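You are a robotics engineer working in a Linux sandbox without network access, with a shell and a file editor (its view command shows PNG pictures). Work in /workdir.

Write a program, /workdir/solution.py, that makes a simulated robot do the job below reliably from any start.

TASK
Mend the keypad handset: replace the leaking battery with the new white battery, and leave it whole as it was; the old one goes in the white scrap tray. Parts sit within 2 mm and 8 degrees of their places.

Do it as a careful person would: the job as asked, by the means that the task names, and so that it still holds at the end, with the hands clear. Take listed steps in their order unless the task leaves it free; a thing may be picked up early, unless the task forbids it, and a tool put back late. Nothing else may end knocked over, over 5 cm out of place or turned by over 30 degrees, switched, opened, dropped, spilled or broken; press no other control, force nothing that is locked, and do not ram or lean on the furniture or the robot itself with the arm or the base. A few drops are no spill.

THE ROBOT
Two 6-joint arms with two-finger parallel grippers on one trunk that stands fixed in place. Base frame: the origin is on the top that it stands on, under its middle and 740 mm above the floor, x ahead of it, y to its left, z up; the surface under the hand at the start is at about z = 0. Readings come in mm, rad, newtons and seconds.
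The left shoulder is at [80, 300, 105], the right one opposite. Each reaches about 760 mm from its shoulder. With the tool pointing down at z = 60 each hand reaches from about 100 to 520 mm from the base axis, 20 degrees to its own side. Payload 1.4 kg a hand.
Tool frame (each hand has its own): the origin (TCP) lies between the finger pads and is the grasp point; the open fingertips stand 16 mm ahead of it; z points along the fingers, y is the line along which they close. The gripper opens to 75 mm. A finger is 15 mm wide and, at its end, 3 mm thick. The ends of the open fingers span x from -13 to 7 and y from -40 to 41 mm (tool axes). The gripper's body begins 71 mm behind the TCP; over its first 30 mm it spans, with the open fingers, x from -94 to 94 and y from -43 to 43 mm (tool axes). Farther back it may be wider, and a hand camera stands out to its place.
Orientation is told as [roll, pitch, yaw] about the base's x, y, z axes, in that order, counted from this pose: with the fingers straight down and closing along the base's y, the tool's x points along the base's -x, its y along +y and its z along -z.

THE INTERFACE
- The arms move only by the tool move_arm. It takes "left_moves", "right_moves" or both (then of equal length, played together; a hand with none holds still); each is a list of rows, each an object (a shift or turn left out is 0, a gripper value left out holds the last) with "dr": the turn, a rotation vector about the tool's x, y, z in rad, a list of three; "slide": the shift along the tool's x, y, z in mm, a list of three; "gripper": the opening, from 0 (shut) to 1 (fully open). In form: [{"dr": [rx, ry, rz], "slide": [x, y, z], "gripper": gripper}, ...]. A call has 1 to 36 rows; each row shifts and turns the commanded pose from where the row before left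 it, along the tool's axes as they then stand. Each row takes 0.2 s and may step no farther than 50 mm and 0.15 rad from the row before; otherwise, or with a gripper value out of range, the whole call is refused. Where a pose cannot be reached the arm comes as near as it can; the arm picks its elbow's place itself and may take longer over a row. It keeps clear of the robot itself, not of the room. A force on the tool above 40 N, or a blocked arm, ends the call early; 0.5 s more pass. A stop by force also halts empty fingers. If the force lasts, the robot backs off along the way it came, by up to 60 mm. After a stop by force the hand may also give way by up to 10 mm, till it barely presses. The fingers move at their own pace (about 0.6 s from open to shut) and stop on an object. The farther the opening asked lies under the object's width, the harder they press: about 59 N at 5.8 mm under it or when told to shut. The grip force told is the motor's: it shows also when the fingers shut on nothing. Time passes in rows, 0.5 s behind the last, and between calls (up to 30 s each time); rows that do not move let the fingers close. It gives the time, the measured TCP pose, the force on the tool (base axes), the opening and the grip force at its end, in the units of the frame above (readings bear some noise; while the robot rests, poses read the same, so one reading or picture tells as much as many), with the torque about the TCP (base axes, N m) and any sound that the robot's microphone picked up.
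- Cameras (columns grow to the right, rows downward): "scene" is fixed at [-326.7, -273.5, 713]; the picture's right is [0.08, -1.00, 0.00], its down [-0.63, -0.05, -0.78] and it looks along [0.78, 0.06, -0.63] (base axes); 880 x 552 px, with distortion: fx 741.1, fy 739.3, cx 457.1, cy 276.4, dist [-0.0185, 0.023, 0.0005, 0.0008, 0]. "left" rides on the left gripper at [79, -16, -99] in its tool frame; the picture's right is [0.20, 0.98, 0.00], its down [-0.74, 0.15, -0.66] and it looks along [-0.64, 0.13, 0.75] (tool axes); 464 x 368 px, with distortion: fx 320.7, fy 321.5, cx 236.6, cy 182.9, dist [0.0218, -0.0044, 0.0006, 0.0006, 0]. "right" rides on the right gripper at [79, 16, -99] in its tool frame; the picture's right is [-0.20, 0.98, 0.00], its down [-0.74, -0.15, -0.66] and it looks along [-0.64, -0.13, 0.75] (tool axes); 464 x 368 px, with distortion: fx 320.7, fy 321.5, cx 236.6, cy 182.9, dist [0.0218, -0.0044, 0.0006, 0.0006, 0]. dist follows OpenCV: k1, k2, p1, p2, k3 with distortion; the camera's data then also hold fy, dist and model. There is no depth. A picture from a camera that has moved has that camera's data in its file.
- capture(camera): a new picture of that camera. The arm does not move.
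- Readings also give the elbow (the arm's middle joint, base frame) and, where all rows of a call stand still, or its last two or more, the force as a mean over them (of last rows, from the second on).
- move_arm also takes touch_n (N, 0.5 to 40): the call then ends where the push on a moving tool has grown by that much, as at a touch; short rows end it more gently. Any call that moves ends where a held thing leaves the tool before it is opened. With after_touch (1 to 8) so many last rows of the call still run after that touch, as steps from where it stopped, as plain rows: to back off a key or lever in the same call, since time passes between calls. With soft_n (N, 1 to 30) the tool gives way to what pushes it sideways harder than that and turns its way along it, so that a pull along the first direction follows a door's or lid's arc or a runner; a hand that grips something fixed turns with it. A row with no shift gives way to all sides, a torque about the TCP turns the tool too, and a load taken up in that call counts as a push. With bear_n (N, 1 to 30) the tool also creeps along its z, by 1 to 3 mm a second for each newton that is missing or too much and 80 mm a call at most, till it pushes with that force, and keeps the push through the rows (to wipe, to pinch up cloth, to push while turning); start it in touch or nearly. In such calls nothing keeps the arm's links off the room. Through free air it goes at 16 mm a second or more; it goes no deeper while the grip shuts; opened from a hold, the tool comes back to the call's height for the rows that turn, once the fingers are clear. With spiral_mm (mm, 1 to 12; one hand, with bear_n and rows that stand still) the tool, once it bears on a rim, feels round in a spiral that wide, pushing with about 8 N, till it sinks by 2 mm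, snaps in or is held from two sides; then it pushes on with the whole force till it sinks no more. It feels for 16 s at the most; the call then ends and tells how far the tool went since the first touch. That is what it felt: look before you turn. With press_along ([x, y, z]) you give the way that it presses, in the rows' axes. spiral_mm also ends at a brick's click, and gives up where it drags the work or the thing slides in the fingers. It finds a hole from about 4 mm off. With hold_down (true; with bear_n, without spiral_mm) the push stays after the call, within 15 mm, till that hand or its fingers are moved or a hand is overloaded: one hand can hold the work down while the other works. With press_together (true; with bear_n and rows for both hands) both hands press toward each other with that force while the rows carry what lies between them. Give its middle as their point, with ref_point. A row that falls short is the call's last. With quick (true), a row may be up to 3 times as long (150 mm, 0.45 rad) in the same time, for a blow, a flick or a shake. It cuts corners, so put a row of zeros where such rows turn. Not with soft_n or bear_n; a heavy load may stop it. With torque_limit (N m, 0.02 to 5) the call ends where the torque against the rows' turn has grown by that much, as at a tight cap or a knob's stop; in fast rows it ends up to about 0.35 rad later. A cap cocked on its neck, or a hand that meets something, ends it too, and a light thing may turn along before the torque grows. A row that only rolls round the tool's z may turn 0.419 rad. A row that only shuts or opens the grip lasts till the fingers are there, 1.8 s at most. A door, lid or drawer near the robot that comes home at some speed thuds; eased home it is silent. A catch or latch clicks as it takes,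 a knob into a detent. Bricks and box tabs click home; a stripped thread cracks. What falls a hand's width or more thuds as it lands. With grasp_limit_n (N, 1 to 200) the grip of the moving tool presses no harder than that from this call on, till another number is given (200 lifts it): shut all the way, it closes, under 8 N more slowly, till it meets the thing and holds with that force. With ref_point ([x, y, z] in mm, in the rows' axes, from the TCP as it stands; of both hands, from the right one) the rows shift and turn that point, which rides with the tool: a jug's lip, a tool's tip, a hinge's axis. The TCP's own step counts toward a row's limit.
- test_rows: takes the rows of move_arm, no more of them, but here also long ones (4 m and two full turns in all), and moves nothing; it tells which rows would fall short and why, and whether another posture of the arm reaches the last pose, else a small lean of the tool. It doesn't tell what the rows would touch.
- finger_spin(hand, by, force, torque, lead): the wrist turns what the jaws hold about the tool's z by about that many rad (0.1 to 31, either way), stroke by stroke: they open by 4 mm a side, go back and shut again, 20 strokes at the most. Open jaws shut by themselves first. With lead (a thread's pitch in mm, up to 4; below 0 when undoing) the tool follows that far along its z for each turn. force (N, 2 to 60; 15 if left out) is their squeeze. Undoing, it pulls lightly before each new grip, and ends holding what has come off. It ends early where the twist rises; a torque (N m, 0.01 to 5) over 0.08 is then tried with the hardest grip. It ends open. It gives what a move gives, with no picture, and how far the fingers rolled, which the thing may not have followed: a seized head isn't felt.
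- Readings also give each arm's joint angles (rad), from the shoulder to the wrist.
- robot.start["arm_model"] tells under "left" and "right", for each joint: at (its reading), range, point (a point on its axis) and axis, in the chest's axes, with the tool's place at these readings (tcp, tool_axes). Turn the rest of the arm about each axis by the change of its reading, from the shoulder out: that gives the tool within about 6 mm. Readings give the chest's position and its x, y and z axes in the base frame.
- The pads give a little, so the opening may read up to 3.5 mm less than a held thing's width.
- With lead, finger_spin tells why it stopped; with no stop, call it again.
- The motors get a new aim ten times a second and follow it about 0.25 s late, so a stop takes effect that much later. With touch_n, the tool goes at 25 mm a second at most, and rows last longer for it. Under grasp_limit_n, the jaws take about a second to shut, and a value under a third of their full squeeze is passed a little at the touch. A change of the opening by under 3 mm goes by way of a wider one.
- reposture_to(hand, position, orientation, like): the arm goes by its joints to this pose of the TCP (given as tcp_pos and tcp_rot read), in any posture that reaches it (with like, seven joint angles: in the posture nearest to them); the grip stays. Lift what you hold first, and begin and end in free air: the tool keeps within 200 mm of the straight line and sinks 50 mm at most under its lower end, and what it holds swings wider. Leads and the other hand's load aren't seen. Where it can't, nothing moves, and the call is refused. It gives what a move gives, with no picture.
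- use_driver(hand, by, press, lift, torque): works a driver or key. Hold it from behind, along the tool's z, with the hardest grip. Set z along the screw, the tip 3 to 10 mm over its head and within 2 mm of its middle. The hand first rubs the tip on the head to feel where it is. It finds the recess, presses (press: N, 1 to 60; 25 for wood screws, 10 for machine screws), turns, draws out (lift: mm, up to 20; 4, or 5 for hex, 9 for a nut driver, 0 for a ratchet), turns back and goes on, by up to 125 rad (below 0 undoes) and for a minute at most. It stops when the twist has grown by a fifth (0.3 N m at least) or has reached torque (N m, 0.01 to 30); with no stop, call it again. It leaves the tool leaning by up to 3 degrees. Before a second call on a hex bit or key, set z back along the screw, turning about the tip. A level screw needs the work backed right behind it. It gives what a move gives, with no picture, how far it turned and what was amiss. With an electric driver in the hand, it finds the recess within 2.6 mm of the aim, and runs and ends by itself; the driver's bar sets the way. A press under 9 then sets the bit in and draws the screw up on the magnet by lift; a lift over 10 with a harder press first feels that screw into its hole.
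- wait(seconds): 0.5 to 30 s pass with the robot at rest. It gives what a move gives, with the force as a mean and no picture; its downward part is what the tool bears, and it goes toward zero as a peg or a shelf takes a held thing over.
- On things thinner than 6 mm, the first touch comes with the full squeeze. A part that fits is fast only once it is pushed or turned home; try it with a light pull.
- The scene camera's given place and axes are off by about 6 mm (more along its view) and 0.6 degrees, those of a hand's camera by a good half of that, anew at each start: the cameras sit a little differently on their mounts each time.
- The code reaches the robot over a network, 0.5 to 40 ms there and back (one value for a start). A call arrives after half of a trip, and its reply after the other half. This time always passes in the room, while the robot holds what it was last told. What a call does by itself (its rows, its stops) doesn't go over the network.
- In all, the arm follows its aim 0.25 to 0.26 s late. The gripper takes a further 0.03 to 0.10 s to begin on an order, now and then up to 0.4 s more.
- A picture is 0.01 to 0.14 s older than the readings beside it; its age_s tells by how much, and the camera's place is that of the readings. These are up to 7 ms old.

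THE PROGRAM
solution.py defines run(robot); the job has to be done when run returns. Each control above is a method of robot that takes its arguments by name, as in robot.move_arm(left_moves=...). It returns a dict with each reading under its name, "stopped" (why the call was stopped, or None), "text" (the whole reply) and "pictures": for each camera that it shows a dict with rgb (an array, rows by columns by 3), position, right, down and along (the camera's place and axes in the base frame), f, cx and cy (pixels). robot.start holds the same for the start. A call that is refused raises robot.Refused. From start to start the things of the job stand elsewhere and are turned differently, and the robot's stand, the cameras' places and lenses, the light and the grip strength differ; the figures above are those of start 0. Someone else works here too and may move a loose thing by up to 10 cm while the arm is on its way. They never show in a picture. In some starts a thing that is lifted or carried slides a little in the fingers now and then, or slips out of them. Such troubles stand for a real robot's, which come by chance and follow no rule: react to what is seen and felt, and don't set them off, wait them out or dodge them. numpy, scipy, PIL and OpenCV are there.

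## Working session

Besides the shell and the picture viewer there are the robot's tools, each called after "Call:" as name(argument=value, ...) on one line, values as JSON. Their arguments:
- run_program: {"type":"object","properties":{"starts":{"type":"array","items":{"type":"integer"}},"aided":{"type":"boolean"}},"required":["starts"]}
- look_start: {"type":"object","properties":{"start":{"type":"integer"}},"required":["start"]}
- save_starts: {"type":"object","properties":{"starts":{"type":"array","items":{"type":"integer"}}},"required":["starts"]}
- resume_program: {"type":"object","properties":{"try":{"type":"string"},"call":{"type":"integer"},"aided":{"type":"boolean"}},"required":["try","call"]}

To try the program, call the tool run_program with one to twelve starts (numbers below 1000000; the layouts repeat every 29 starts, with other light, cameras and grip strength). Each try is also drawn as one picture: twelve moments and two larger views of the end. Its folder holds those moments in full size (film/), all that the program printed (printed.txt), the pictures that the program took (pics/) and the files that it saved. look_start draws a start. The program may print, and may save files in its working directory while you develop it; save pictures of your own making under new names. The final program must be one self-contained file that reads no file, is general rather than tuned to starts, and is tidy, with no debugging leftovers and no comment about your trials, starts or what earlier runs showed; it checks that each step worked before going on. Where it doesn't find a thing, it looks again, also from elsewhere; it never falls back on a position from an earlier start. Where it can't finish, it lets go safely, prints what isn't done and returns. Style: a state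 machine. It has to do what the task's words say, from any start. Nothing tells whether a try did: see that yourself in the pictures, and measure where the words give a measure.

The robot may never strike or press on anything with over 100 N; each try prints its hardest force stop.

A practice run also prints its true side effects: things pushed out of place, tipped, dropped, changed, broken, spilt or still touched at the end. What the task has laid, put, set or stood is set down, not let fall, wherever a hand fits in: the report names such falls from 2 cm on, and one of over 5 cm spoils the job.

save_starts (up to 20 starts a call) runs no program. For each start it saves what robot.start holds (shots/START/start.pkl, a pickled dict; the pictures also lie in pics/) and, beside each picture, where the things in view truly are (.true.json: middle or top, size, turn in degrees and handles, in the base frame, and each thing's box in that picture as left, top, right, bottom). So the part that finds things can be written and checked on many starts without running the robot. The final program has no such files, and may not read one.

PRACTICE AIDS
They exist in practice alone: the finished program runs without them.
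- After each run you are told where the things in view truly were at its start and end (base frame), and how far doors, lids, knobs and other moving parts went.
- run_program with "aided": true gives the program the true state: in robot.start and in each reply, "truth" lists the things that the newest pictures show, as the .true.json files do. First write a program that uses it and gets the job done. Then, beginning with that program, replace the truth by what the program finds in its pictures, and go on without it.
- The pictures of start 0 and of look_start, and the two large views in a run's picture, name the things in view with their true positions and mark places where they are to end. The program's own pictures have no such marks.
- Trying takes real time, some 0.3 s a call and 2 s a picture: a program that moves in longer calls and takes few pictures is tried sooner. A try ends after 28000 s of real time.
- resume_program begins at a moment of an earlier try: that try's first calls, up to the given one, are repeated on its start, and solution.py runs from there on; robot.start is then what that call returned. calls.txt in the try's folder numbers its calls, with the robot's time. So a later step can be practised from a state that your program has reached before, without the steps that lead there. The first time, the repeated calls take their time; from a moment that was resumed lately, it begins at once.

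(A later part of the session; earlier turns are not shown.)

```bash
cd /workdir && cat src/h_job.py | sed -n 1,420p
```

```text
# ---------------------------------------------------------------- the job

ASIDE, SCRAP, HOME = "set aside", "put in the scrap tray", "fitted"
STEPS = [(COVER, ASIDE), (LID, ASIDE), (OLD_BATTERY, SCRAP), (NEW_BATTERY, HOME), (LID, HOME), (COVER, HOME),
         (OLD_BATTERY, SCRAP)]      # the last one only makes sure that it still lies there
HOVER, CLEAR = 42.0, 33.0           # heights of the empty fingertips and of a carried part's underside
WORKSPACE = [(330, -160), (330, -280), (430, -220), (240, -220), (400, -90)]        # to look from, in the base's frame
AROUND = [(-10, -100), (-150, -35), (-10, 60), (115, 0), (100, -110), (-150, -120), (-150, 60), (100, 60), (-20, 0)]


class Job:
    """A state machine: each state is a method that returns the next state."""

    def __init__(self, robot):
        self.robot, self.arm = robot, Arm(robot)
        self.eyes = Eyes(robot, self.arm)
        self.steps = list(STEPS)
        self.known = {}             # where each thing was last seen
        self.fixtures = [(HERE, *box) for box in blocks(FENCE_PLAN, 0, FENCE)]
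        self.handset = HERE         # it has some play in its nest
        self.inside = [OLD_BATTERY, LID, COVER]
        self.misses = Counter()     # grips that were tried since a part was last carried
        self.hold = None            # the held part's pose in the hand
        self.target = None          # where the held part goes
        self.polarity = 0.0         # which way round a battery lies in the bay
        self.pickups = Counter()    # for each part
        self.tries = Counter()      # to enter and to press the part since it was picked up
        self.heights = {}           # at which each part seemed to lie while the handset was whole
        self.troubles = 0

    @property
    def part(self):
        return self.steps[0][0]

    @property
    def aim(self):
        return self.steps[0][1]

    def run(self):
        state = self.survey
        while state:
            try:
                state = state()
            except (Trouble, self.robot.Refused) as trouble:
                state = self.give_up(trouble)

    def give_up(self, trouble):
        """Tells what is not done. A held part is still set down, on a free place if that can be."""
        self.troubles += 1
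        if self.troubles == 1:
            left = dict.fromkeys(f"{part.name} {aim}" for part, aim in self.steps)
            print(f"Stopped: {trouble}. Not done: {', '.join(left)}.")
            if self.hold is not None:
                self.steps = [(self.part, ASIDE)]
                return self.lift
        return self.leave if self.troubles < 4 else None

    # -------- judging

    def seat(self, part):
        return self.handset @ part.seat @ flat(0, 0, 0, 0.0 if part.symmetric else self.polarity)

    def offset(self):
        """The part's pose against its seat."""
        off = inv(self.seat(self.part)) @ self.known[self.part]
        return off @ flat(0, 0, 0, np.pi) if self.part.symmetric and off[0, 0] < 0 else off

    def proud(self):
        """How far the part's highest corner stands above its place."""
        return apply(self.offset(), self.part.corners)[:, 2].max()

    def entered(self):
        """Whether the part lies in its opening, so that it only has to go down."""
        depth = self.part.rim - self.proud()
        return depth > 0.8 and close(self.offset(), HERE, 2.5 if depth > 3 else 1.1, 10, 3)

    def in_place(self, view):
        """Whether the step's part is where it should be. One that snaps has done so, and is as low as it was."""
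        part, T = self.part, self.known[self.part]
        height = view.fit(part.marks, T, spread(2, 3, 1.5, 2), reach=4).T[2, 3]
        if part in self.inside:
            self.heights.setdefault(part, height)
        if self.aim == HOME:
            fast = not part.snaps or (self.arm.snapped() and height < self.heights[part] + 0.5)
            return fast and close(self.offset(), HERE, 1.7, 1.8, 3)
        if self.aim == SCRAP:
            corners = apply(inv(self.known[TRAY]) @ T, part.corners)
            return bool(np.all(corners < TRAY.box[1]) and np.all(corners[:, :2] > TRAY.box[0][:2]))
        return apart(T, part.seat)[0] > 60 and abs(T[2, 3] - part.level_near(T)) < 2 and tilt_of(T) < 0.08

    def awkward(self):
        """Whether the part lies in the fingers so that it cannot be fitted."""
        hand = self.destination() @ inv(self.hold)
        return abs(self.hold[0, 3]) > 6.5 or tilt_of(hand) > 0.2 or abs(yaw_of(hand)) > 1.0

    # -------- looking

    def note_solids(self):
        self.eyes.solids = self.fixtures + [(self.handset, *box) for box in HANDSET_BOXES]
        self.eyes.solids += [(raised(self.seat(part), -0.3), *part.box) for part in self.inside]

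    def look(self):
        """A new picture. It renews the poses of the hand, of the handset and of a held part."""
        eyes = self.eyes
        self.note_solids()
        view = eyes.look()
        if self.hold is not None:
            self.track(view)
            view.block(apply(eyes.hand @ self.hold, self.part.corners))
        eyes.place(view)
        fit = view.fit(HANDSET, HERE, spread(0.5, 0.02, 0.01, 0.5), eyes.solids, 5)
        if fit.share > 0.8 and view.placed:
            self.handset = fit.T
        if self.hold is not None:
            self.known[self.part] = eyes.hand @ self.hold
        return view

    def track(self, view):
        """Finds how the part lies between the fingers. A big change counts only if it fits clearly better."""
        hand, part = self.eyes.hand, self.part
        guess, best = hand @ self.hold, Fit(None, 0.45, 0)
        slight = np.array([1.0, 0.4, 1.0 if part.vague < 1 else 0.02, 0.03, 0.03, 0.015])
        for sigma, reach in ((slight, 0), (slight, 8), (np.array([4, 0.5, 3, 0.04, 0.15, 0.02]), 26)):
            if best.share < 0.8:
                fit = view.fit(part.marks, guess, sigma, reach=reach)
                best = fit if fit.share > best.share + 0.2 else best
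        if best.T is not None:
            self.hold = inv(hand) @ best.T

    def sight(self, view, thing):
        """Seeks the thing where it was, then in all of the picture."""
        fit = thing in self.known and self.eyes.follow(view, thing, self.known[thing], spread(1.5, 1, 1.5, 2), 10)
        fit = fit or self.eyes.spot(view, thing)
        if fit:
            self.known[thing] = fit.T
        return bool(fit)

    def seek(self, thing):
        """Looks over the board till it has seen the thing."""
        last = self.known.get(thing, HERE)[:2, 3]
        for x, y in [last] + sorted(AROUND, key=lambda place: np.linalg.norm(place - last)):
            view = self.hover(x, y, height=70 if self.hold is None else HOVER)
            if self.sight(view, thing):
                return view
        raise Trouble(f"the {thing.name} cannot be found")

    # -------- moving

    def go(self, goal, gap=None):
        self.arm.move(self.eyes.as_read(goal), gap)

    def rise(self, height):
        if self.eyes.hand[2, 3] < height - 3:
            self.go(raised(self.eyes.hand, height - self.eyes.hand[2, 3]))

    def hover(self, x, y, yaw=0.0, height=HOVER):
        self.rise(HOVER - 6)
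        self.go(flat(min(x, 130), y, height, yaw), 75 if self.hold is None else None)
        return self.look()

    def bring(self, goal):
        """Takes the held part there. Gives the picture from there, or nothing if the part is lost."""
        self.go(goal @ inv(self.hold))
        return None if self.lost() else self.look()

    def lost(self):
        if self.hold is not None and not self.arm.spans(self.part.width):
            self.known[self.part], self.hold = self.eyes.hand @ self.hold, None
        return self.hold is None

    def let_go(self):
        self.hold = None
        self.arm.grip(self.part.width + 12)

    def over(self, along=0.0, depth=0.0):
        """The hand's pose with the fingertips on either side of the part."""
        T = self.known[self.part]
        T = T @ flat(0, 0, 0, np.pi * (abs(yaw_of(T)) > np.pi / 2)) @ flat(along, 0, 0)
        return T @ flat(0, 0, -min(depth, T[2, 3]))

    def best_grip(self):
        """The deepest grip near the part's middle for which the fingers have room, and that has not failed."""
        part, worth = self.part, {}
        solids = self.fixtures + [(self.handset, *box) for box in HANDSET_BOXES] + [
            (T, *box) for thing, T in self.known.items() if thing is not part for box in thing.boxes]
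        above = apply(self.over(), (0, 0, 1000))
        for step, spare in product(range(-3, 4), (14, 7)):
            along, gap = step * (part.length - 10) / 6, part.width + spare
            for depth in np.arange(part.depth, 1.5, -0.5):
                if not hidden(apply(self.over(along, depth), finger_room(part.width, gap)), above, solids).any():
                    break
            worth[along, depth, gap] = (min(depth, part.height, 6) + 0.1 * spare - 0.4 * abs(step)
                                        - 0.6 * self.misses[along, gap])
        return max(worth, key=worth.get)

    def carrying(self, T):
        """The pose over T at which the part is clear of all on the board."""
        return raised(T, CLEAR - apply(T, self.part.corners)[:, 2].min())

    def free_place(self, yaw):
        """A place near the nest where the part and the open fingers have room on the board."""
        part = self.part
        size = np.abs(turn((0, 0, yaw))[:2, :2]) @ (part.length + 24, part.width + 44)
        clear = cv2.morphologyEx(self.eyes.clear.astype(np.uint8), cv2.MORPH_CLOSE, np.ones((2, 2)))
        places = RASTER[cv2.erode(clear, np.ones((size / CELL).astype(int), np.uint8)).ravel() > 0]
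        if not len(places):
            raise Trouble("there is no free place on the board")
        return flat(*places[np.linalg.norm(places - (BAY, -30), axis=1).argmin()], part.height, yaw)

    def destination(self):
        part, known = self.part, self.known
        if self.aim == HOME:
            target = self.seat(part)
        elif self.aim == SCRAP:
            target = flat(*known[TRAY][:2, 3], TRAY_FLOOR + part.height, yaw_of(self.hold))
        elif part is LID and RAILS in known:
            target = flat(*known[RAILS][:2, 3], FENCE + part.height, yaw_of(known[RAILS]))
        elif part.symmetric or abs(wrap(yaw_of(self.hold) - self.polarity)) < np.pi / 2:
            target = self.free_place(yaw_of(self.hold))
        else:
            return self.free_place(yaw_of(self.hold) + 1.9)     # so that it can be taken the other way round
        if part.symmetric and (target @ inv(self.hold))[0, 0] < 0:
            target = target @ flat(0, 0, 0, np.pi)
        return target

    # -------- states

    def survey(self):
        """Finds the handset in its nest, then the other things and the free places round it."""
        arm, eyes = self.arm, self.eyes
        self.note_solids()
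        for x, y in WORKSPACE:
            arm.move(pose((x, y, 105), turn((0, -0.15, 0))), 75)
            eyes.rebase(pose((0, 0, arm.pose[2, 3] - 9), arm.pose[:3, :3]))
            if eyes.calibrate() and eyes.find_nest(eyes.look()):
                self.go(pose((-15, 0, 55), turn((0, -0.1, 0))))
                view = eyes.look()
                if eyes.find_nest(view) and eyes.find_squares(view):
                    break
        else:
            raise Trouble("the handset cannot be found")
        self.known = {part: self.seat(part) for part in self.inside}
        for count, (x, y) in enumerate(AROUND):
            missing = [thing for thing in (NEW_BATTERY, TRAY, RAILS) if thing not in self.known]
            if not missing and count > 3:
                break
            view = self.hover(x, y, height=70)
            for thing in missing if view.placed else ():
                self.sight(view, thing)
        for thing in (NEW_BATTERY, TRAY):
            if thing not in self.known:
                self.seek(thing)
        for thing in (NEW_BATTERY, RAILS):
            if thing in self.known and abs(self.known[thing][2, 3] - max(thing.levels)) < 2:
                rails = raised(self.known[thing], FENCE - self.known[thing][2, 3])
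                self.fixtures += [(rails, *box) for box in RAILS.boxes]
        return self.inspect

    def inspect(self):
        """Looks at the step's part from close by. The step is done once the part is seen in its place."""
        part = self.part
        for _ in range(4):
            goal = self.over()
            view = self.hover(*goal[:2, 3], yaw_of(goal))
            if not self.sight(view, part):
                self.seek(part)
            elif close(goal, self.over(), 12, 40, 35):
                break
        if self.aim == SCRAP and apart(self.over(), self.known[TRAY])[0] < 80 and not self.sight(view, TRAY):
            view = self.seek(TRAY)
            self.sight(view, part)
        if self.in_place(view):
            self.inside += [part] if self.aim == HOME else []
            self.steps.pop(0)
            self.arm.sounds.clear()
            return self.inspect if self.steps else self.leave
        if self.aim == HOME and self.entered() and not self.arm.snapped() and self.tries["press"] < 3:
            return self.press
        self.pickups[part] += 1
        if self.pickups[part] > 12:
            raise Trouble(f"the {part.name} could not be {self.aim}")
        return self.grasp

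    def grasp(self):
        part, arm, eyes = self.part, self.arm, self.eyes
        along, depth, gap = self.best_grip()
        self.misses[along, gap] += 1
        for level, tolerance in ((-4.0, ((gap - part.width) / 4.5, 3.0, 3.0)), (depth, (2.2, 1.3, 2.0))):
            for _ in range(4):
                self.go(self.over(along, level), gap)
                if not self.sight(self.look(), part) or not close(eyes.hand, self.over(along), 12, 30, 20):
                    return self.inspect
                if close(eyes.hand, self.over(along, level), *tolerance):
                    break
        if part is OLD_BATTERY and part in self.inside:
            self.polarity = np.pi * (self.known[part][0, 0] < 0)
        if not arm.shut(part.width, part.squeeze):
            arm.grip(gap)
            return self.inspect
        fit = self.look().fit(part.marks, self.known[part], np.array([1.5, 2.5, 0.15, 0.02, 0.01, 0.035]), reach=12)
        self.hold = inv(eyes.hand) @ fit.T
        self.known[part], self.tries = fit.T, Counter()
        return self.unsnap if part.snaps and (arm.snapped() or close(self.offset(), HERE, 3, 2, 5)) else self.lift

    def unsnap(self):
        """Turns the handset against its fences so that they hold it down, and pulls the part off."""
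        part, arm = self.part, self.arm
        start, fast = arm.pose, part in self.inside or arm.snapped()
        arm.sounds.clear()
        for twist in (0.12, 0.17, -0.17, 0.22):
            arm.shift(yaw=twist, rows=2)
            for _ in range(10):
                arm.shift((0, 0, 3))
                risen = arm.pose[2, 3] - start[2, 3]
                if risen > 3:
                    break
            if arm.heard("pop") and not arm.snapped():
                self.inside, fast = [other for other in self.inside if other is not part], False
            if self.lost():
                return self.inspect
            if risen > 3 and not fast:
                arm.move(raised(start, risen + 5))
                return self.lift
            arm.move(raised(start, -1))
        self.let_go()
        return self.inspect

    def lift(self):
        self.inside = [other for other in self.inside if other is not self.part]
        self.arm.sounds.clear()
        return self.carry if self.bring(self.carrying(self.eyes.hand @ self.hold)) else self.inspect

    def carry(self):
        """Takes the part over its destination a stretch at a time, and looks after each."""
        part, self.misses = self.part, Counter()
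        for _ in range(12):
            if self.aim == HOME and self.awkward():
                self.steps.insert(0, (part, ASIDE))
            self.target = self.destination()
            goal = self.carrying(self.target)
            way = (goal - self.known[part])[:2, 3]
            stretches = 1 + np.linalg.norm(way) // 95
            goal[:2, 3] -= way * (1 - 1 / stretches)
            view = self.bring(goal)
            if not view:
                return self.inspect
            if self.aim == SCRAP and not self.sight(view, TRAY) and stretches == 1:
                self.seek(TRAY)
            elif close(self.known[part], self.destination(), 12, 100, 30):
                return self.align if self.aim == HOME else self.set_down
        raise Trouble(f"the {part.name} cannot be brought to its place")

    def set_down(self):
        self.target = self.destination()
        for above in (6.0, -1.5):
            view = self.bring(raised(self.target, above))
            if not view:
                return self.inspect
            if self.aim == SCRAP and self.sight(view, TRAY):
                self.target = self.destination()
        if self.part is LID:
            self.known.pop(RAILS, None)
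        self.let_go()
        return self.inspect

    def align(self):
        """Holds the part just over its opening. After some tries it is set down and taken anew."""
        part = self.part
        self.tries["enter"] += 1
        if self.proud() < part.rim + 2 and not self.bring(raised(self.known[part], part.rim + 4 - self.offset()[2, 3])):
            return self.inspect
        if self.tries["enter"] > 6 or self.awkward():
            self.steps.insert(0, (part, ASIDE))
            return self.lift
        for _ in range(3):
            if not self.bring(raised(self.destination(), part.rim + 3)):
                return self.inspect
            if close(self.offset(), flat(0, 0, part.rim + 3), 1.3, 2.5, 1.0):
                break
        return self.enter

    def enter(self):
        """Lays the part on its opening, and rubs it round there till it sinks in."""
        part = self.part
        if not self.bring(raised(self.destination(), part.rim - 2.5)):
            return self.inspect
        for radius in (5.0, 7.0, 7.0):
            off = self.offset()
            if self.entered() or np.hypot(*off[:2, 3]) > 3.2:
                break
            if off[2, 3] > part.rim + 0.7:
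                self.arm.shift((0, 0, part.rim - off[2, 3] - 1.5))
            self.arm.rub(-self.eyes.frame[:2, :2] @ self.seat(part)[:2, :2] @ off[:2, 3], -yaw_of(off), radius)
            if self.lost():
                return self.inspect
            self.look()
        return self.lower if self.entered() else self.align

    def lower(self):
        """Lets the part down into its opening, and lets go there with no load on it, lest it latch askew."""
        arm, height = self.arm, self.offset()[2, 3]
        if height > 2:
            arm.push((0, 0, -4), at=raised(arm.pose, 0.5 - height), rows=3)
        arm.push((0, 0, 0 if arm.snapped() else 1.5))
        self.known[self.part] = self.seat(self.part)
        self.let_go()
        return self.inspect

    def press(self):
        """Presses on the middle of the part with the shut fingertips, till it snaps in."""
        part, arm = self.part, self.arm
        self.tries["press"] += 1
        top = flat(*self.known[part][:3, 3], yaw_of(self.eyes.hand))
        arm.shut(1, 200)
        self.go(raised(top, 6))
        self.go(raised(top, -1))
        for force in (10, 18, 26, 32) if part.snaps else (6,):
            arm.push((0, 0, -force), rows=3)
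            if arm.snapped():
                break
```

```bash
cd /workdir && sed -n 420,440p src/h_job.py; cat src/head.py src/a_geometry.py src/e_models.py src/f_arm.py
```

```text
                break
        return self.inspect

    def leave(self):
        """Takes the hand clear. What it still holds is first put down where it is."""
        if self.hold is not None:
            lowest = apply(self.eyes.hand @ self.hold, self.part.corners)[:, 2].min()
            self.arm.move(raised(self.arm.pose, -lowest), touch_n=8)
            self.let_go()
        self.arm.move(raised(self.arm.pose, max(0.0, 120 - self.arm.pose[2, 3])))


def run(robot):
    Job(robot).run()
"""Replaces the leaking battery of the keypad handset, with the right arm and the camera on its hand."""
from collections import Counter
from itertools import product

import cv2
import numpy as np
from scipy.ndimage import gaussian_filter1d
from scipy.spatial.transform import Rotation
# ---------------------------------------------------------------- geometry

def pose(t=(0, 0, 0), R=None):
    T = np.eye(4)
    T[:3, 3] = t
    if R is not None:
        T[:3, :3] = R
    return T


def turn(v):
    return cv2.Rodrigues(np.array(v, float))[0]


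def rotvec(R):
    return Rotation.from_matrix(R[:3, :3]).as_rotvec()


def flat(x, y, z, yaw=0.0):
    return pose((x, y, z), turn((0, 0, yaw)))


def inv(T):
    return pose(-T[:3, :3].T @ T[:3, 3], T[:3, :3].T)


def apply(T, P):
    return np.asarray(P, float) @ T[:3, :3].T + T[:3, 3]


def raised(T, dz):
    return pose((0, 0, dz)) @ T


def yaw_of(T):
    return float(np.arctan2(T[1, 0], T[0, 0]))


def tilt_of(T):
    return float(np.arccos(np.clip(T[2, 2], -1, 1)))


def wrap(angle):
    return (angle + np.pi) % (2 * np.pi) - np.pi


def screw(T):
    """A pose as six numbers: shift and rotation vector."""
    return np.r_[T[:3, 3], rotvec(T)]


def unscrew(v):
    return pose(v[:3], turn(v[3:]))


def apart(a, b):
    """How far two poses are from each other: level distance, height and angle."""
    shift = a[:3, 3] - b[:3, 3]
    return float(np.hypot(*shift[:2])), float(abs(shift[2])), float(np.linalg.norm(rotvec(inv(a) @ b)))


def close(a, b, xy, z, degrees):
    return bool(np.all(np.array(apart(a, b)) <= (xy, z, np.radians(degrees))))


def spread(xy, z, tilt, yaw):
    """Uncertainty of a pose, from millimetres and degrees."""
    return np.r_[xy, xy, z, np.radians([tilt, tilt, yaw])]
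# ---------------------------------------------------------------- the things of the job
# The board's frame has its origin in the middle of the nest, on the board, with x toward the
# handset's foot. A part's frame has its origin in the middle of its top, with x along its length.

HERE = np.eye(4)
FENCE, DECK, BLOCKS, HEAD = 6.75, 7.75, 13.75, 19.85        # heights over the board
BAY = 13.85                                                 # the bay's middle along the handset
TRAY_FLOOR = 4.0
FENCE_PLAN = [(-30, 30, 25.6, 35.2), (-30, 30, -35.2, -25.6), (-72.1, -60.6, -15.1, 15.1), (60.6, 72.1, -15.1, 15.1)]
FENCES = joined(outline(*plan, FENCE, ANY, FENCE, 1.5) for plan in FENCE_PLAN)

HANDSET = (joined(line((x, -18, HEAD), (x, -2, HEAD), LIGHT_LINE, ANY, width=1.3, pitch=1.5)
                  for x in -46.4 + 3.0 * np.arange(-2, 3))
           + outline(-60, -31, -25, 25, HEAD - 0.1, GREY, 19.0, 8.0, "SWN"))
HANDSET_BOXES = [((-60, -25, 0), (60, 25, DECK)), ((-60, -25, 0), (-31, 25, HEAD - 0.2)),
                 ((-28.3, -22.6, 0), (-12.5, 22.6, BLOCKS)), ((41.3, -22.6, 0), (57.3, 22.6, BLOCKS))]
HANDSET_BOXES += [((x, y, 0), (x + 10.6, y + 5.1, BLOCKS)) for x in (-12.5, 30.7) for y in (-22.6, 17.5)]

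# One finger's edge against the board, from the middle of its tip: forward, outward, up.
FINGER = np.array([(-5.95, 20.05, 57.6), (-5.94, 7.62, 27.86), (-6.1, 2.56, 0.68), (-5.08, 0.2, 0.34),
                   (5.08, 0.09, 0.54), (17.64, 0.15, 14.17), (48.47, 2.22, 48.28)])


def finger_edges(gap):
    return [(FINGER + (0, gap / 2, 0)) * (1, side, 1) for side in (1, -1)]


def finger_marks(gap):
    left, right = finger_edges(gap)
    return joined(line(a, b, STEP, GREY, pitch=1.2, margin=0.6)
                  for edge in (left, right[::-1]) for a, b in zip(edge, edge[1:]))


def finger_room(width, gap):
    """Points on the underside of the room that the fingers need, to shut from this gap to that width."""
    across = np.linspace(width / 2 + 0.5, gap / 2 + 4, 4)
    return np.array([(x, side * y, z - 0.8) for x, z in ((-8, 0), (0, 0), (7, 0), (13, 6), (19, 13))
                     for y in across for side in (1, -1)])


def blocks(plans, low, high):
    return [((x0, y0, low), (x1, y1, high)) for x0, x1, y0, y1 in plans]


def grid_marks(phase, middle, radius=150.0):
    """The board's printed squares round a point."""
    xs, ys = (p + 20.0 * np.arange(np.ceil((m - radius - p) / 20), (m + radius - p) / 20)
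              for p, m in zip(phase, middle))
    lines = [((x, ys[0], 0), (x, ys[-1], 0)) for x in xs] + [((xs[0], y, 0), (xs[-1], y, 0)) for y in ys]
    return joined(line(a, b, GRID_LINE, RED, pitch=4.0, margin=2.0) for a, b in lines)


class Thing:
    """What a thing looks like. Its face and what surrounds it are patches: (colour, weight, rectangles)."""

    vague = 1.8     # how far its height may be misjudged in a picture

    def __init__(self, name, size, marks, face, surround, boxes=None, symmetric=True):
        self.name, self.marks, self.symmetric = name, marks, symmetric
        self.face, self.patches = face, face + surround
        self.length, self.width, self.height = size
        self.levels = [self.height]     # the heights at which its top may lie
        self.box = ((-self.length / 2, -self.width / 2, -self.height), (self.length / 2, self.width / 2, 0.0))
        self.boxes = boxes or [self.box]
        self.corners = np.array(np.meshgrid(*zip(*self.box))).reshape(3, -1).T
        self.templates = [(yaw, self.template(yaw)) for yaw in np.radians(np.arange(-90, 90 if symmetric else 270, 7.5))]

    def level_near(self, T):
        return min(self.levels, key=lambda level: abs(level - T[2, 3]))

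    def template(self, yaw):
        half = int(max(np.abs(plans).max() for _, _, plans in self.patches) * 1.3 / CELL)
        offsets = CELL * (np.mgrid[:2 * half + 1, :2 * half + 1].transpose(1, 2, 0) - half)
        x, y = (offsets @ turn((0, 0, yaw))[:2, :2]).transpose(2, 0, 1)
        kernels = {}
        for colour, weight, plans in self.patches:
            inside = np.any([(x >= x0) & (x <= x1) & (y >= y0) & (y <= y1) for x0, x1, y0, y1 in plans], axis=0)
            kernels[colour] = kernels.get(colour, 0.0) + weight * inside / inside.sum()
        return kernels

    def shares(self, view, T, colour, plans):
        """How much of each of these rectangles has the colour; None where too little of it shows."""
        for x0, x1, y0, y1 in plans:
            points = apply(T, np.mgrid[x0 + 0.5:x1, y0 + 0.5:y1, 0:1].reshape(3, -1).T)
            shown = view.shows(points)
            yield np.mean(view.colour_at(colour, points[shown]) > 0.5) if shown.mean() > 0.25 else None

    def matches(self, view, T):
        """Whether the thing's own face shows there, in its colours."""
        return all(share is not None and (share > 0.65 if weight > 0 else share < 0.35)
                   for colour, weight, plans in self.face for share in self.shares(view, T, colour, plans))


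class Part(Thing):
    """A thing that the hand moves. The fingertips go depth below its top.

    It has a seat in the handset, and stands higher by rim where it misses the way in.
    """

    def __init__(self, name, size, marks, face, surround, seat, rim, depth, stands):
        super().__init__(name, size, marks, face, surround, symmetric=self.snaps)
        self.seat, self.rim, self.depth = flat(seat[0], 0, seat[1]), rim, depth
        self.levels += [self.height + stand for stand in stands]

    def level_near(self, T):
        return self.seat[2, 3] if apart(T, self.seat)[0] < 8 else super().level_near(T)


def ring(x0, x1, y0, y1, inner=2.0, outer=8.0):
    a, b = inner, outer
    return [(x0 - b, x1 + b, y1 + a, y1 + b), (x0 - b, x1 + b, y0 - b, y0 - a),
            (x0 - b, x0 - a, y0 - a, y1 + a), (x1 + a, x1 + b, y0 - a, y1 + a)]


class Plate(Part):
    """A coloured part with ribs across it, which snaps into its seat."""

    snaps, squeeze, vague = True, 200, 0.9

    def __init__(self, name, size, colour, corner, ribs, rib_size, **handling):
        plan = (-size[0] / 2, size[0] / 2, -size[1] / 2, size[1] / 2)
        marks = outline(*plan, 0, colour, size[2], corner) + joined(
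            line((x, -rib_size[0] / 2, 0), (x, rib_size[0] / 2, 0), DARK_LINE, ANY, width=rib_size[1], pitch=3.0)
            for x in ribs)
        super().__init__(name, size, marks, [(colour, 1, [plan])], [(colour, -1, ring(*plan))], **handling)


class Battery(Part):
    """Both batteries have a blue band at their contacts; the leaking one has brown stains."""

    snaps, squeeze = False, 30

    def __init__(self, name, stained, stand):
        plan, band = (-26.5, 26.5, -17, 17), (-26.5, -19.6, -17, 17)
        marks = (outline(*plan, 0, ANY, 6.0, 1.5, "ESN") + outline(*band, 0, BLUE, 6.0, 1.5, "W")
                 + outline(*band, 0, BLUE, 0.0, 1.5, "E"))
        face = [(BLUE, 0.7, [(-26.5, -19.6, -17, -7), (-26.5, -19.6, 7, 17)]), (RED, -0.3, [plan])]
        surround = [(BLUE, -0.7, ring(*band)), (RED, 0.3, ring(*plan))]
        super().__init__(name, (53, 34, 6), marks, face, surround, (BAY, BLOCKS), 6.0, 5.0, [stand])
        self.stained = stained

    def matches(self, view, T):
        stains = next(self.shares(view, T, BROWN, [(-18, 24, -14, 14)]))
        return super().matches(view, T) and stains is not None and (stains > 0.1) == self.stained


COVER = Plate("green cover", (89.9, 50, 11), GREEN, 5.0, 10.0 * np.arange(-3, 4), (32, 2.4),
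              seat=(14.45, 19.65), rim=9.2, depth=8.5, stands=[])
LID = Plate("yellow lid", (64.1, 42, 4), YELLOW, 6.0, (-16, 0, 16), (30, 1.5),
            seat=(BAY, 17.65), rim=2.8, depth=6.0, stands=[FENCE])
OLD_BATTERY, NEW_BATTERY = Battery("leaking battery", True, TRAY_FLOOR), Battery("new battery", False, FENCE)
NEST = FENCES + HANDSET + COVER.marks.moved(COVER.seat)
TRAY_PLAN = (-42.5, 42.5, -57.5, 57.5)
TRAY = Thing("scrap tray", (85, 115, 20),
             outline(*TRAY_PLAN, -1, PALE, 19.0, 10.0) + outline(-41.7, 41.7, -56.7, 56.7, -20, ANY, -19.0, 10.0)[::3],
             [(PALE, 1, [TRAY_PLAN])], [(RED, 1, ring(*TRAY_PLAN, 8.0, 18.0))],
             blocks(ring(*TRAY_PLAN, -3.0, 0.0), -20, 0) + blocks([TRAY_PLAN], -20, TRAY_FLOOR - 20))
RAIL_PLAN = [(x - 2, x + 2, -15, 15) for x in (-20, 20)]
RAILS = Thing("empty rails", (44, 30, FENCE), joined(outline(*plan, 0, GREY, FENCE) for plan in RAIL_PLAN),
              [(RED, -1, RAIL_PLAN), (RED, 1, [(-9, 9, -15, 15)] + ring(-22, 22, -15, 15, 8.0, 13.0))], [],
              blocks(RAIL_PLAN, -FENCE, 0))
# ---------------------------------------------------------------- moving the arm

class Trouble(Exception):
    """The job cannot go on."""


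class Arm:
    """Moves the hand, in poses as the motors read them. Each soft joint is aimed ahead by its lag."""

    STIFFNESS = 1000.0 * np.array([80, 170, 85, 10, 10, 10])        # N mm per rad

    def __init__(self, robot):
        self.robot, self.chain = robot, Chain(robot.start)
        self.lag = np.array([[4, 8, 8, 5, 7, 5], [-5, -14, -6, -10, -7, -7]]) / 1000.0      # going up, going down
        self.sounds = []
        self.read(robot.start)
        self.aim = self.q

    def read(self, reply):
        R = Rotation.from_euler("xyz", reply[SIDE + "_tcp_rot"]).as_matrix()
        self.pose = pose(reply[SIDE + "_tcp_pos"], R @ DOWN) @ TIP
        coarse = np.array(reply[SIDE + "_joint angles"])[self.chain.real]
        fine = self.chain.solve(self.pose, coarse)
        self.q = coarse if fine is None else fine
        self.gap, self.force = reply[SIDE + "_finger_gap"], np.array(reply[SIDE + "_wrist_force"])
        self.stopped = reply["stopped"]
        self.listen(reply)
        if self.stopped or "out of reach" in reply["text"]:
            self.aim = self.q

    def listen(self, reply):
        self.sounds += [line for line in reply["text"].splitlines() if line.startswith("heard")]

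    def heard(self, sound):
        return any(sound in line for line in self.sounds)

    def snapped(self):
        """Whether the last that was heard of a catch is that it took."""
        heard = " ".join(self.sounds)
        return heard.rfind("snap") > heard.rfind("pop")

    def send(self, aims, gap=None, **options):
        """Plays a list of joint aims as rows. The straighter the elbow, the slower, or the hand would trail its reading."""
        rows, last = [], self.aim
        for aim in aims:
            before = self.chain.forward(last)[0] @ inv(TIP)
            whole = screw(inv(before) @ self.chain.forward(aim)[0] @ inv(TIP))
            count = 1 + int(max(np.linalg.norm(whole[:3]) / 40, np.linalg.norm(whole[3:]) / 0.13,
                                abs(aim[2] - last[2]) / (0.01 + 0.055 * aim[2] ** 2)))
            for share in np.arange(1, count + 1) / count:
                after = self.chain.forward(last + (aim - last) * share)[0] @ inv(TIP)
                step, before = screw(inv(before) @ after), after
                rows.append({"slide": step[:3].tolist(), "dr": step[3:].tolist()})
            last = aim
        if gap is not None:
            rows[0]["gripper"] = float(np.clip(gap / 75.0, 0, 1))
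        self.aim = last
        for first in range(0, len(rows), 36):
            self.read(self.robot.move_arm(**{SIDE + "_moves": rows[first:first + 36]}, **options))
            if self.stopped:
                break

    def joints(self, goal, q=None, lean=0.5):
        """Joint angles for a pose. Far out, where the wrist cannot hold it upright, the hand leans."""
        x, y, _ = goal[:3, 3] - self.chain.points[0]
        axis = np.array([y, -x, 0]) / np.hypot(x, y)
        for angle in np.arange(0, lean + 0.01, 0.025):
            found = self.chain.solve(pose(goal[:3, 3], turn(axis * angle) @ goal[:3, :3]), self.q if q is None else q)
            if self.chain.within(found, 0.14):
                return found
        return None

    def move(self, goal, gap=None, **options):
        """Takes the hand along a straight line through free air."""
        ends = np.array([np.r_[T[:3, 3], Rotation.from_matrix(T[:3, :3]).as_euler("xyz")] for T in (self.pose, goal)])
        way = ends[1] - ends[0]
        count = 1 + int(max(np.linalg.norm(way[:3]) / 20, np.linalg.norm(way[3:]) / 0.1))
        path = [self.q]
        for stop in np.linspace(*ends, count + 1)[1:]:
            path.append(self.joints(pose(stop[:3], Rotation.from_euler("xyz", stop[3:]).as_matrix()), path[-1]))
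            if path[-1] is None:
                raise Trouble("a place is out of the arm's reach")
        steps = np.diff(path, axis=0)
        drive = np.clip(steps / 0.0015, -1, 1)
        aims = path[1:] + self.lag.mean(0) + drive * (self.lag[0] - self.lag[1]) / 2
        if count == 1:
            further = self.aim + 0.6 * steps[0]
            aims[0] = np.where((np.abs(drive[0]) == 1) & ((further - aims[0]) * drive[0] > 0), further, aims[0])
        self.send(aims, gap, **options)
        if not self.stopped:
            for lag, sign in zip(self.lag, (1, -1)):
                moved = (sign * steps[-1] > 0.003) & (sign * (self.q - path[-2]) > 0.003)
                lag += 0.25 * moved * np.clip(self.aim - self.q - lag, -0.005, 0.005)

    def push(self, force, torque=(0, 0, 0), at=None, rows=1):
        """Aims the joints so that the hand, where it is, bears on what it touches with about this load."""
        q = self.q if at is None else self.chain.solve(at, self.q)
        load = self.chain.forward(q)[1].T @ np.r_[force, 1000.0 * np.array(torque)] / self.STIFFNESS
        aim = q + self.lag.mean(0) + load
        self.send(np.linspace(self.aim, aim, rows + 1)[1:])

    def shift(self, way=(0, 0, 0), yaw=0.0, rows=1):
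        """Moves the aim itself, whether or not the hand follows."""
        T = self.chain.forward(self.aim)[0]
        aim = self.chain.solve(pose(T[:3, 3] + way, turn((0, 0, yaw)) @ T[:3, :3]), self.aim)
        if aim is None:
            raise Trouble("a place is out of the arm's reach")
        self.send(np.linspace(self.aim, aim, rows + 1)[1:])

    def grip(self, gap, **options):
        """Works the fingers with the joints slack, so that the hand stays where it is."""
        self.send([self.q + self.lag.mean(0)], gap, **options)

    def shut(self, width, squeeze):
        """Shuts the fingers. Tells whether they have stopped at this width."""
        for _ in range(3):
            self.grip(0, grasp_limit_n=squeeze)
            if self.gap < width + 1:
                break
        return self.spans(width)

    def spans(self, width):
        return abs(self.gap + 1 - width) < 3

    def rub(self, way, yaw, radius):
        """With the wrist alone, rubs the hand round a point near by, in a widening spiral."""
        wrist = np.linalg.inv(self.chain.forward(self.q)[1][[0, 1, 5], 3:])
        middle = np.r_[self.aim[:3], (self.q + self.lag.mean(0))[3:] + wrist @ (*way, yaw)]
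        angles = np.arange(24) * np.pi / 3
        radii = np.linspace(0.3, 1, len(angles)) * radius
        spiral = np.c_[radii * np.cos(angles), radii * np.sin(angles), 0.004 * radii * np.sin(0.6 * angles)]
        self.send([*(middle + np.c_[np.zeros_like(spiral), spiral @ wrist.T]), middle])
```

```bash
cd /workdir && cat src/g_eyes.py src/c_colours.py; cat xs.py t23.py ev.py
```

```text
# ---------------------------------------------------------------- seeing with the hand's camera

class Drift:
    """How the hand's true pose differs from the read one. This changes smoothly from place to place."""

    SCALE = np.array([1, 1, 1, 100, 100, 100])

    def __init__(self):
        self.places, self.errors = np.zeros((0, 6)), np.zeros((0, 6))
        self.last, self.rest = np.zeros(6), np.zeros(6)

    @staticmethod
    def kinship(a, b):
        squares = ((a[:, None] - b[None]) ** 2).sum(2)
        return 400 * np.exp(-squares / (2 * 400 ** 2)) + np.exp(-squares / (2 * 80 ** 2))

    def trend(self, place):
        if not len(self.places):
            return np.zeros(6)
        mean = self.errors.mean(0)
        weights = np.linalg.solve(self.kinship(self.places, self.places) + 0.4 * np.eye(len(self.places)),
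                                  self.errors - mean)
        return mean + self.kinship(place[None], self.places)[0] @ weights

    def note(self, read, true, sure):
        """A sure note counts for good; any other only near by and till the next one."""
        error = np.r_[(true - read)[:3, 3], rotvec(true @ inv(read))]
        self.last = screw(read) * self.SCALE
        if sure:
            self.places, self.errors = np.r_[self.places, [self.last]], np.r_[self.errors, [error]]
        self.rest = error - self.trend(self.last)

    def distance(self, read):
        return np.linalg.norm(screw(read) * self.SCALE - self.last)

    def error(self, read):
        return self.trend(screw(read) * self.SCALE) + self.rest * np.exp(-0.5 * (self.distance(read) / 100) ** 2)

    def true(self, read):
        error = self.error(read)
        return pose(read[:3, 3] + error[:3], turn(error[3:]) @ read[:3, :3])

    def read(self, true):
        read = true
        for _ in range(3):
            error = self.error(read)
            read = pose(true[:3, 3] - error[:3], turn(-error[3:]) @ true[:3, :3])
        return read


class Eyes:
    """Keeps the hand's true pose over the board, and finds things there."""

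    def __init__(self, robot, arm):
        self.robot, self.arm = robot, arm
        self.mount = inv(arm.pose) @ View(robot.start["pictures"][SIDE]).T
        self.frame, self.drift = HERE, Drift()      # the board's frame in the base's, as the motors read it
        self.phase = None                           # of the board's squares
        self.solids = []                            # what may hide an edge
        self.clear = np.zeros((CELLS, CELLS), bool)

    @property
    def read(self):
        return inv(self.frame) @ self.arm.pose

    @property
    def hand(self):
        return self.drift.true(self.read)

    def as_read(self, goal):
        return self.frame @ self.drift.read(goal)

    def rebase(self, hand):
        """Begins a new frame, in which the hand is here. A slight turn is put down to the arm."""
        yaw = yaw_of(self.arm.pose @ inv(hand))
        R = turn((0, 0, yaw if abs(yaw) > 0.12 else 0.0))
        self.frame, self.drift = pose(self.arm.pose[:3, 3] - R @ hand[:3, 3], R), Drift()
        self.drift.note(self.read, hand, True)

    def calibrate(self):
        """Finds how the camera sits on the hand from the open fingers in its picture."""
        view = self.capture()
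        view.T = self.mount
        fit = view.fit(finger_marks(self.arm.gap), HERE, spread(4, 4, 0.3, 0.3), reach=30)
        if fit.share > 0.75:
            self.mount = inv(fit.T) @ self.mount
        return fit.share > 0.75

    def capture(self):
        reply = self.robot.capture(camera=SIDE)
        self.arm.listen(reply)
        view = View(reply["pictures"][SIDE])
        view.T = self.hand @ self.mount
        view.blocked[int(0.82 * view.height):] = 1
        return view

    def look(self):
        """A new picture, with the fingers left out."""
        view, hand = self.capture(), self.hand
        for edge in finger_edges(self.arm.gap):
            inner = edge[:2] * (1, 0, 1) + edge[3] * (0, 1, 0)
            view.block(apply(hand, np.r_[edge[1:6], inner[1:]]))
            view.block(apply(hand, np.r_[edge[[0, 1, 5, 6]], inner, edge[[0, 6]] + (0, 0, 18)]))
        return view

    def place(self, view):
        """Places the camera by the board's squares; the nest's fences tell which square is which."""
        guess, pivot = view.T, flat(*self.hand[:2, 3], 0)
        doubt = min(1.2 + 0.025 * self.drift.distance(self.read), 5.0)
        for start, doubt in [((0, 0), doubt)] + [(start, 5.0) for start in ((0, 0), (0, 10), (10, 0), (10, 10))]:
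            view.T = flat(*start, 0) @ guess
            if self.on_squares(view, pivot, doubt):
                break
        else:
            view.T = guess
            return
        view.T = flat(*20 * np.round((guess - view.T)[:2, 3] / 20), 0) @ view.T
        sure = False
        for shift in sorted(20 * (np.mgrid[:3, :3].reshape(2, -1).T - 1), key=np.linalg.norm):
            nest = flat(*shift, 0)
            fit = view.fit(FENCES, nest, spread(0.4, 0.05, 0.02, 0.1), [(nest @ T, *box) for T, *box in self.solids])
            if fit.share > 0.75 and fit.seen > (70 if shift.any() else 28):
                view.T, sure = inv(nest) @ view.T, True
                break
        view.placed = True
        self.drift.note(self.read, view.T @ inv(self.mount), sure)
        colours, known = view.from_above([RED], 0.0)
        known[known] = ~hidden(np.c_[RASTER, np.zeros(len(RASTER))][known.ravel()], view.T[:3, 3], self.solids)
        self.clear[known] = colours[RED][known] > 0.3

    def on_squares(self, view, pivot, doubt):
        for reach in (int(5 * doubt) + 2, 0):
            grid = self.squares(view, self.phase, pivot[:2, 3])
            fit = view.fit((grid + FENCES).moved(inv(pivot)), pivot, spread(doubt, 0.9 + doubt / 3, 0.8, 0.6),
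                           self.solids, reach)
            view.T = pivot @ inv(fit.T) @ view.T
        return all(view.agreement(grid[np.abs(grid.along[:, k]) > 0.5], HERE, self.solids) > 0.4 for k in (0, 1))

    @staticmethod
    def squares(view, phase, middle):
        """The lines of the squares that lie free and near enough to be seen."""
        grid = grid_marks(phase, middle)
        on_board = view.sample(cv2.erode(view.colours[RED], np.ones((7, 7))), view.project(grid.at)[None])[0] > 0.5
        return grid[on_board & (np.linalg.norm(grid.at - view.T[:3, 3], axis=1) < 280)]

    def find_nest(self, view):
        """Finds the closed handset in its nest by its cover, and makes the nest the frame of all poses."""
        fits = [Fit(HERE, 0.0, 0)]
        for rough in self.sweep(view, COVER, COVER.seat[2, 3] - 3):
            rough = raised(rough, 3)
            for cover in (view.fit(COVER.marks, rough, spread(4, 5, 2.5, 4), reach=24).T, rough):
                for yaw in (0, np.pi):
                    guess = cover @ flat(0, 0, 0, yaw) @ inv(COVER.seat)
                    guess = view.fit(NEST, guess, spread(3, 4, 2.5, 3), reach=18).T
                    solids = [(guess @ T, *box) for T, *box in self.solids]
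                    fits.append(view.fit(NEST, guess, spread(1.5, 2, 1.5, 1), solids, 8))
        best = max(fits, key=lambda fit: fit.share * fit.seen)
        if best.share < 0.8 or best.seen < 0.4 * len(NEST.at):
            return False
        view.T = inv(best.T) @ view.T
        self.rebase(view.T @ inv(self.mount))
        return True

    def find_squares(self, view):
        """Finds where the lines of the board's squares lie about the nest."""
        steps = np.arange(-100, 100, 0.25)
        points = np.stack(np.meshgrid(steps, steps, [0.0], indexing="ij"), -1).reshape(-1, 3)
        uv = view.project(points).reshape(len(steps), len(steps), 2)
        board = view.sample(cv2.erode(view.colours[RED], np.ones((9, 9))), uv) > 0.5
        board &= view.shows(points).reshape(board.shape)
        level = np.log(view.sample(view.rgb, uv)[..., 0] + 10)
        phase = []
        for axis in (0, 1):
            dark = (gaussian_filter1d(level, 5, axis) - gaussian_filter1d(level, 1, axis)).clip(-0.02, 0.02)
            phase.append(steps[(dark * board).sum(1 - axis).reshape(-1, 80).sum(0).argmax()])
        for _ in range(2):
            grid = view.fit(self.squares(view, phase, (0, 0)), HERE, spread(1.0, 1.0, 0.7, 0.6), self.solids, 5)
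            nest = view.fit(NEST, grid.T, spread(1.0, 0.02, 0.01, 0.02), self.solids, 5)
            phase = phase - (inv(grid.T) @ nest.T)[:2, 3]
            view.T = inv(nest.T) @ view.T
        if min(grid.share / 0.4, nest.share / 0.8) < 1:
            return False
        self.phase = phase
        self.rebase(view.T @ inv(self.mount))
        return True

    @staticmethod
    def sweep(view, thing, z, count=3):
        """The poses at this height at which the thing's colours match the picture best."""
        colours, known = view.from_above({colour for colour, _, _ in thing.patches}, z)
        layers = {colour: (layer - 0.5) * known for colour, layer in colours.items()}
        scores = np.array([sum(cv2.filter2D(layers[colour], -1, kernel, borderType=cv2.BORDER_CONSTANT)
                               for colour, kernel in kernels.items()) for _, kernels in thing.templates])
        scores = scores.reshape(len(scores), -1)
        best, found = scores.max(0), []
        while len(found) < count and best.max() > 0.3:
            cell = best.argmax()
            found.append(flat(*RASTER[cell], z, thing.templates[scores[:, cell].argmax()][0]))
            best[np.linalg.norm(RASTER - RASTER[cell], axis=1) < 0.7 * thing.width] = 0
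        return found

    def follow(self, view, thing, guess, sigma, reach):
        """Fits a lying thing near a guess. One that is nearly level at a known height is taken to be so."""
        fit = view.fit(thing.marks, guess, sigma, reach=reach)
        if reach > 12:
            fit = view.fit(thing.marks, fit.T, np.minimum(sigma, spread(2, 2, 4, 2)), reach=8)
        z = thing.level_near(fit.T)
        if abs(z - fit.T[2, 3]) < thing.vague and tilt_of(fit.T) < 0.025 * thing.vague:
            level = view.fit(thing.marks, self.slid(view, fit.T, z), spread(1, 0.05, 0.05, 1), reach=4)
            fit = level if level.share > fit.share - 0.1 else fit
        good = fit.share > 0.72 and fit.seen > 0.4 * len(thing.marks.at) and thing.matches(view, fit.T)
        return fit if good else None

    @staticmethod
    def slid(view, T, z):
        """The level pose at height z that lies on the same line of sight."""
        eye = view.T[:3, 3]
        return flat(*eye + (T[:3, 3] - eye) * (eye[2] - z) / (eye[2] - T[2, 3]), yaw_of(T))

    def spot(self, view, thing):
        """Seeks the thing anywhere in the picture: lying level, else leaning on something."""
        roughs, doubt = self.sweep(view, thing, np.mean(thing.levels) - thing.height / 3), 2 + thing.height / 5
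        passes = [(thing.levels, spread(doubt, 0.7, 0.5, 4), int(5 * doubt))]
        if isinstance(thing, Part):
            passes.append((thing.height + np.array([4, 10, 16]), spread(doubt, 3, 9, 6), 26))
        fits = []
        for heights, sigma, reach in passes:
            fits += [self.follow(view, thing, self.slid(view, rough, z), sigma, reach) for rough in roughs for z in heights]
            if any(fit and fit.share > 0.9 for fit in fits):
                break
        return max(filter(None, fits), key=lambda fit: fit.share, default=None)
# ---------------------------------------------------------------- colours

ANY, RED, GREEN, YELLOW, BLUE, BROWN, PALE, GREY = range(8)


def colour_maps(rgb):
    """For each colour, how well each pixel matches it, from 0 to 1. The red board sets the white balance."""
    r, g, b = cv2.split(cv2.GaussianBlur(rgb, (0, 0), 0.6))
    board = (r > 1.5 * g) & (r > 1.3 * b) & (g < 1.5 * b) & (r > 50) & (r < 240)
    if board.mean() > 0.05:
        g, b = (c * np.float32(0.42 / np.median(c[board] / r[board])) for c in (g, b))
    top = np.maximum(np.maximum(r, g), b) + 8

    def ramp(value, low, high):
        return np.clip((value - low) / (high - low), 0, 1)

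    red = ramp((r - g) / top, 0.2, 0.34) * ramp((g - b) / top, 0.2, 0.12)
    green = ramp((g - np.maximum(r, b)) / top, 0.06, 0.14) * ramp((g - b) / top, 0.14, 0.22)
    yellow = ramp((g - b) / top, 0.26, 0.38) * ramp((r - g) / top, 0.0, 0.08)
    blue = ramp((b - r) / top, 0.2, 0.34)
    grey = 1 - np.maximum.reduce([red, green, yellow, blue])
    return {ANY: np.ones_like(r), RED: red, GREEN: green, YELLOW: yellow, BLUE: blue,
            BROWN: ramp((r - b) / top, 0.3, 0.4) * (1 - red), PALE: grey * ramp(top, 70, 95), GREY: grey}
# saboteur: drops and slides
SAB=dict(drop=0.45,slide=0.0,most=2)
_bring=Job.bring
def _sbring(j,goal):
    if 'dice' not in CTX:
        CTX['dice']=np.random.default_rng(int(abs(sum(CTX['rec'].start['right_tcp_pos'])*1000))+CTX.get('offset',0)+SAB.get('seed',0)); CTX['done']=Counter()
    dice=CTX['dice']; st=CTX['path'][-1]; key=(j.part.name,j.aim)
    if st=='carry' and CTX['done'][key]<1 and sum(CTX['done'].values())<SAB['most'] and dice.random()<SAB['drop']/(1 if j.part is COVER else 1.5):
        CTX['done'][key]+=1
        a=j.eyes.hand; b=goal@inv(j.hold); f=dice.random()
        j.go(a@unscrew(screw(inv(a)@b)*f))
        if dice.random()<0.5: j.arm.move(j.arm.pose@pose((0,0,0),turn(dice.normal(0,1,3)*(0.05,0.08,0.15))))
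        j.arm.grip(j.part.width+12); j.arm.grip(0); j.arm.grip(0)
        P('      >> SABOTAGE drop',j.part.name,fmt(j.eyes.hand@j.hold))
        return None if j.lost() else j.look()
    return _bring(j,goal)
Job.bring=_sbring
import sys,re,pickle,build,time
import numpy as np
G={}; exec(build.dev(),G); globals().update({k:v for k,v in G.items() if k[0]!='_'})
for rn in sys.argv[1:]:
    S=pickle.load(open(f'runs/{rn}/snaps.pkl','rb')); last=None
    for l in open(f'runs/{rn}/trace.txt'):
        m=re.match(r'== grasp .* call (\d+)',l)
        if m:
            j,name=restore(None,S[int(m[1])]); j.misses=Counter(); j.fixtures=[(HERE,*b) for b in blocks(FENCE_PLAN,0,FENCE)]
            t=time.time(); g=j.best_grip(); s='%s %s'%(j.part.name,np.array(g))
            if s!=last: print(rn,m[1],s,fmt(j.known[j.part]),'%.2f'%(time.time()-t))
            last=s
import sys,re,glob
AB={'survey':'Sv','inspect':'i','grasp':'G','unsnap':'u','lift':'l','carry':'c','set_down':'d','align':'a','enter':'e','lower':'o','press':'P','leave':'X'}
for pat in sys.argv[1:]:
  for rn in sorted(glob.glob('runs/'+pat)):
    seq='';ev=[];last={};hold=None;step=None;n=0;unp=0;st=''
    for l in open(rn+'/trace.txt'):
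        m=re.match(r'== (\w+) \[(.*)\] call (\d+)',l)
        if m:
            st=m[1]
            if m[2]!=step: step=m[2]; w=step.split(); seq+=' '+(w[0][:3]+'-'+{'set':'A','put':'S','fitted':'H'}[w[2]]+':' if w else '')
            seq+=AB.get(st,'<'+st+'>')
            if st in('lower','set_down'): pass
            if st=='grasp': hold=None
            if st=='lift': last.pop(' '.join(step.split()[:2]),None)
            continue
        m=re.search(r'look#(\d+)( UNPLACED)? hand \([^)]*\) d([\d.]+)',l)
        if m:
            n=m[1]; unp+=bool(m[2])
            if float(m[3])>9: ev.append(f'#{n} d{m[3]}')
            h=re.search(r'hold \(([^)]*)\)',l)
            if h:
                h=[float(x) for x in h[1].replace('|','').split()]
                if hold and (max(abs(a-b) for a,b in zip(h[:3],hold[:3]))>1.5 or max(abs(a-b) for a,b in zip(h[3:],hold[3:]))>3): ev.append(f'#{n} SLID {[round(a-b,1) for a,b in zip(h,hold)]}')
                hold=h
        m=re.match(r'\s+sight (\w+ \w+) True \(([^)]*)\)',l)
        if m:
            p=[float(x) for x in m[2].replace('|','').split()]
            if m[1] in last and max(abs(p[0]-last[m[1]][0]),abs(p[1]-last[m[1]][1]))>4: ev.append(f'#{n} {m[1]} MOVED {p[0]-last[m[1]][0]:.1f} {p[1]-last[m[1]][1]:.1f} to {p[0]:.0f} {p[1]:.0f} {p[2]:.0f} {p[5]:.0f}°')
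            last[m[1]]=p
        if '>>' in l and not re.search(r'>> None heard: (snap|pop)\s*$',l) and 'stops so far' not in l: ev.append(f'#{n} '+l.split('>>')[1][:100].strip())
    print(rn[5:],seq,'| unplaced',unp)
    for e in ev: print('      ',e)
```

```bash
cd /workdir && ls runs | tail -14 && python t23.py 031_65 031_68 031_73 2>&1 | tail -40; grep -n "def hidden" -A16 src/b_edges.py
```

```text
030_start62
030_start63
031_start64
031_start65
031_start66
031_start67
031_start68
031_start69
031_start70
031_start71
031_start72
031_start73
031_start74
031_start75
Traceback (most recent call last):
  File "/workdir/t23.py", line 5, in <module>
    S=pickle.load(open(f'runs/{rn}/snaps.pkl','rb')); last=None
                  ~~~~^^^^^^^^^^^^^^^^^^^^^^^^^^^^^
FileNotFoundError: [Errno 2] No such file or directory: 'runs/031_65/snaps.pkl'
53:def hidden(points, eye, solids):
54-    """Which points are screened from the eye by one of the solids, each (pose, low corner, high corner)."""
55-    out = np.zeros(len(points), bool)
56-    for T, low, high in solids:
57-        back = inv(T)
58-        p, ray = apply(back, points), apply(back, eye) - apply(back, points)
59-        ray = np.where(np.abs(ray) < 1e-9, 1e-9, ray)
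60-        a, b = (np.array(low) - p) / ray, (np.array(high) - p) / ray
61-        enter, leave = np.minimum(a, b).max(1), np.maximum(a, b).min(1)
62-        out |= (leave > np.maximum(enter, 0.002)) & (enter < 1)
63-    return out
64-
65-
66-class Fit:
67-    def __init__(self, T, share, seen):
68-        self.T, self.share, self.seen = T, share, seen
69-
```

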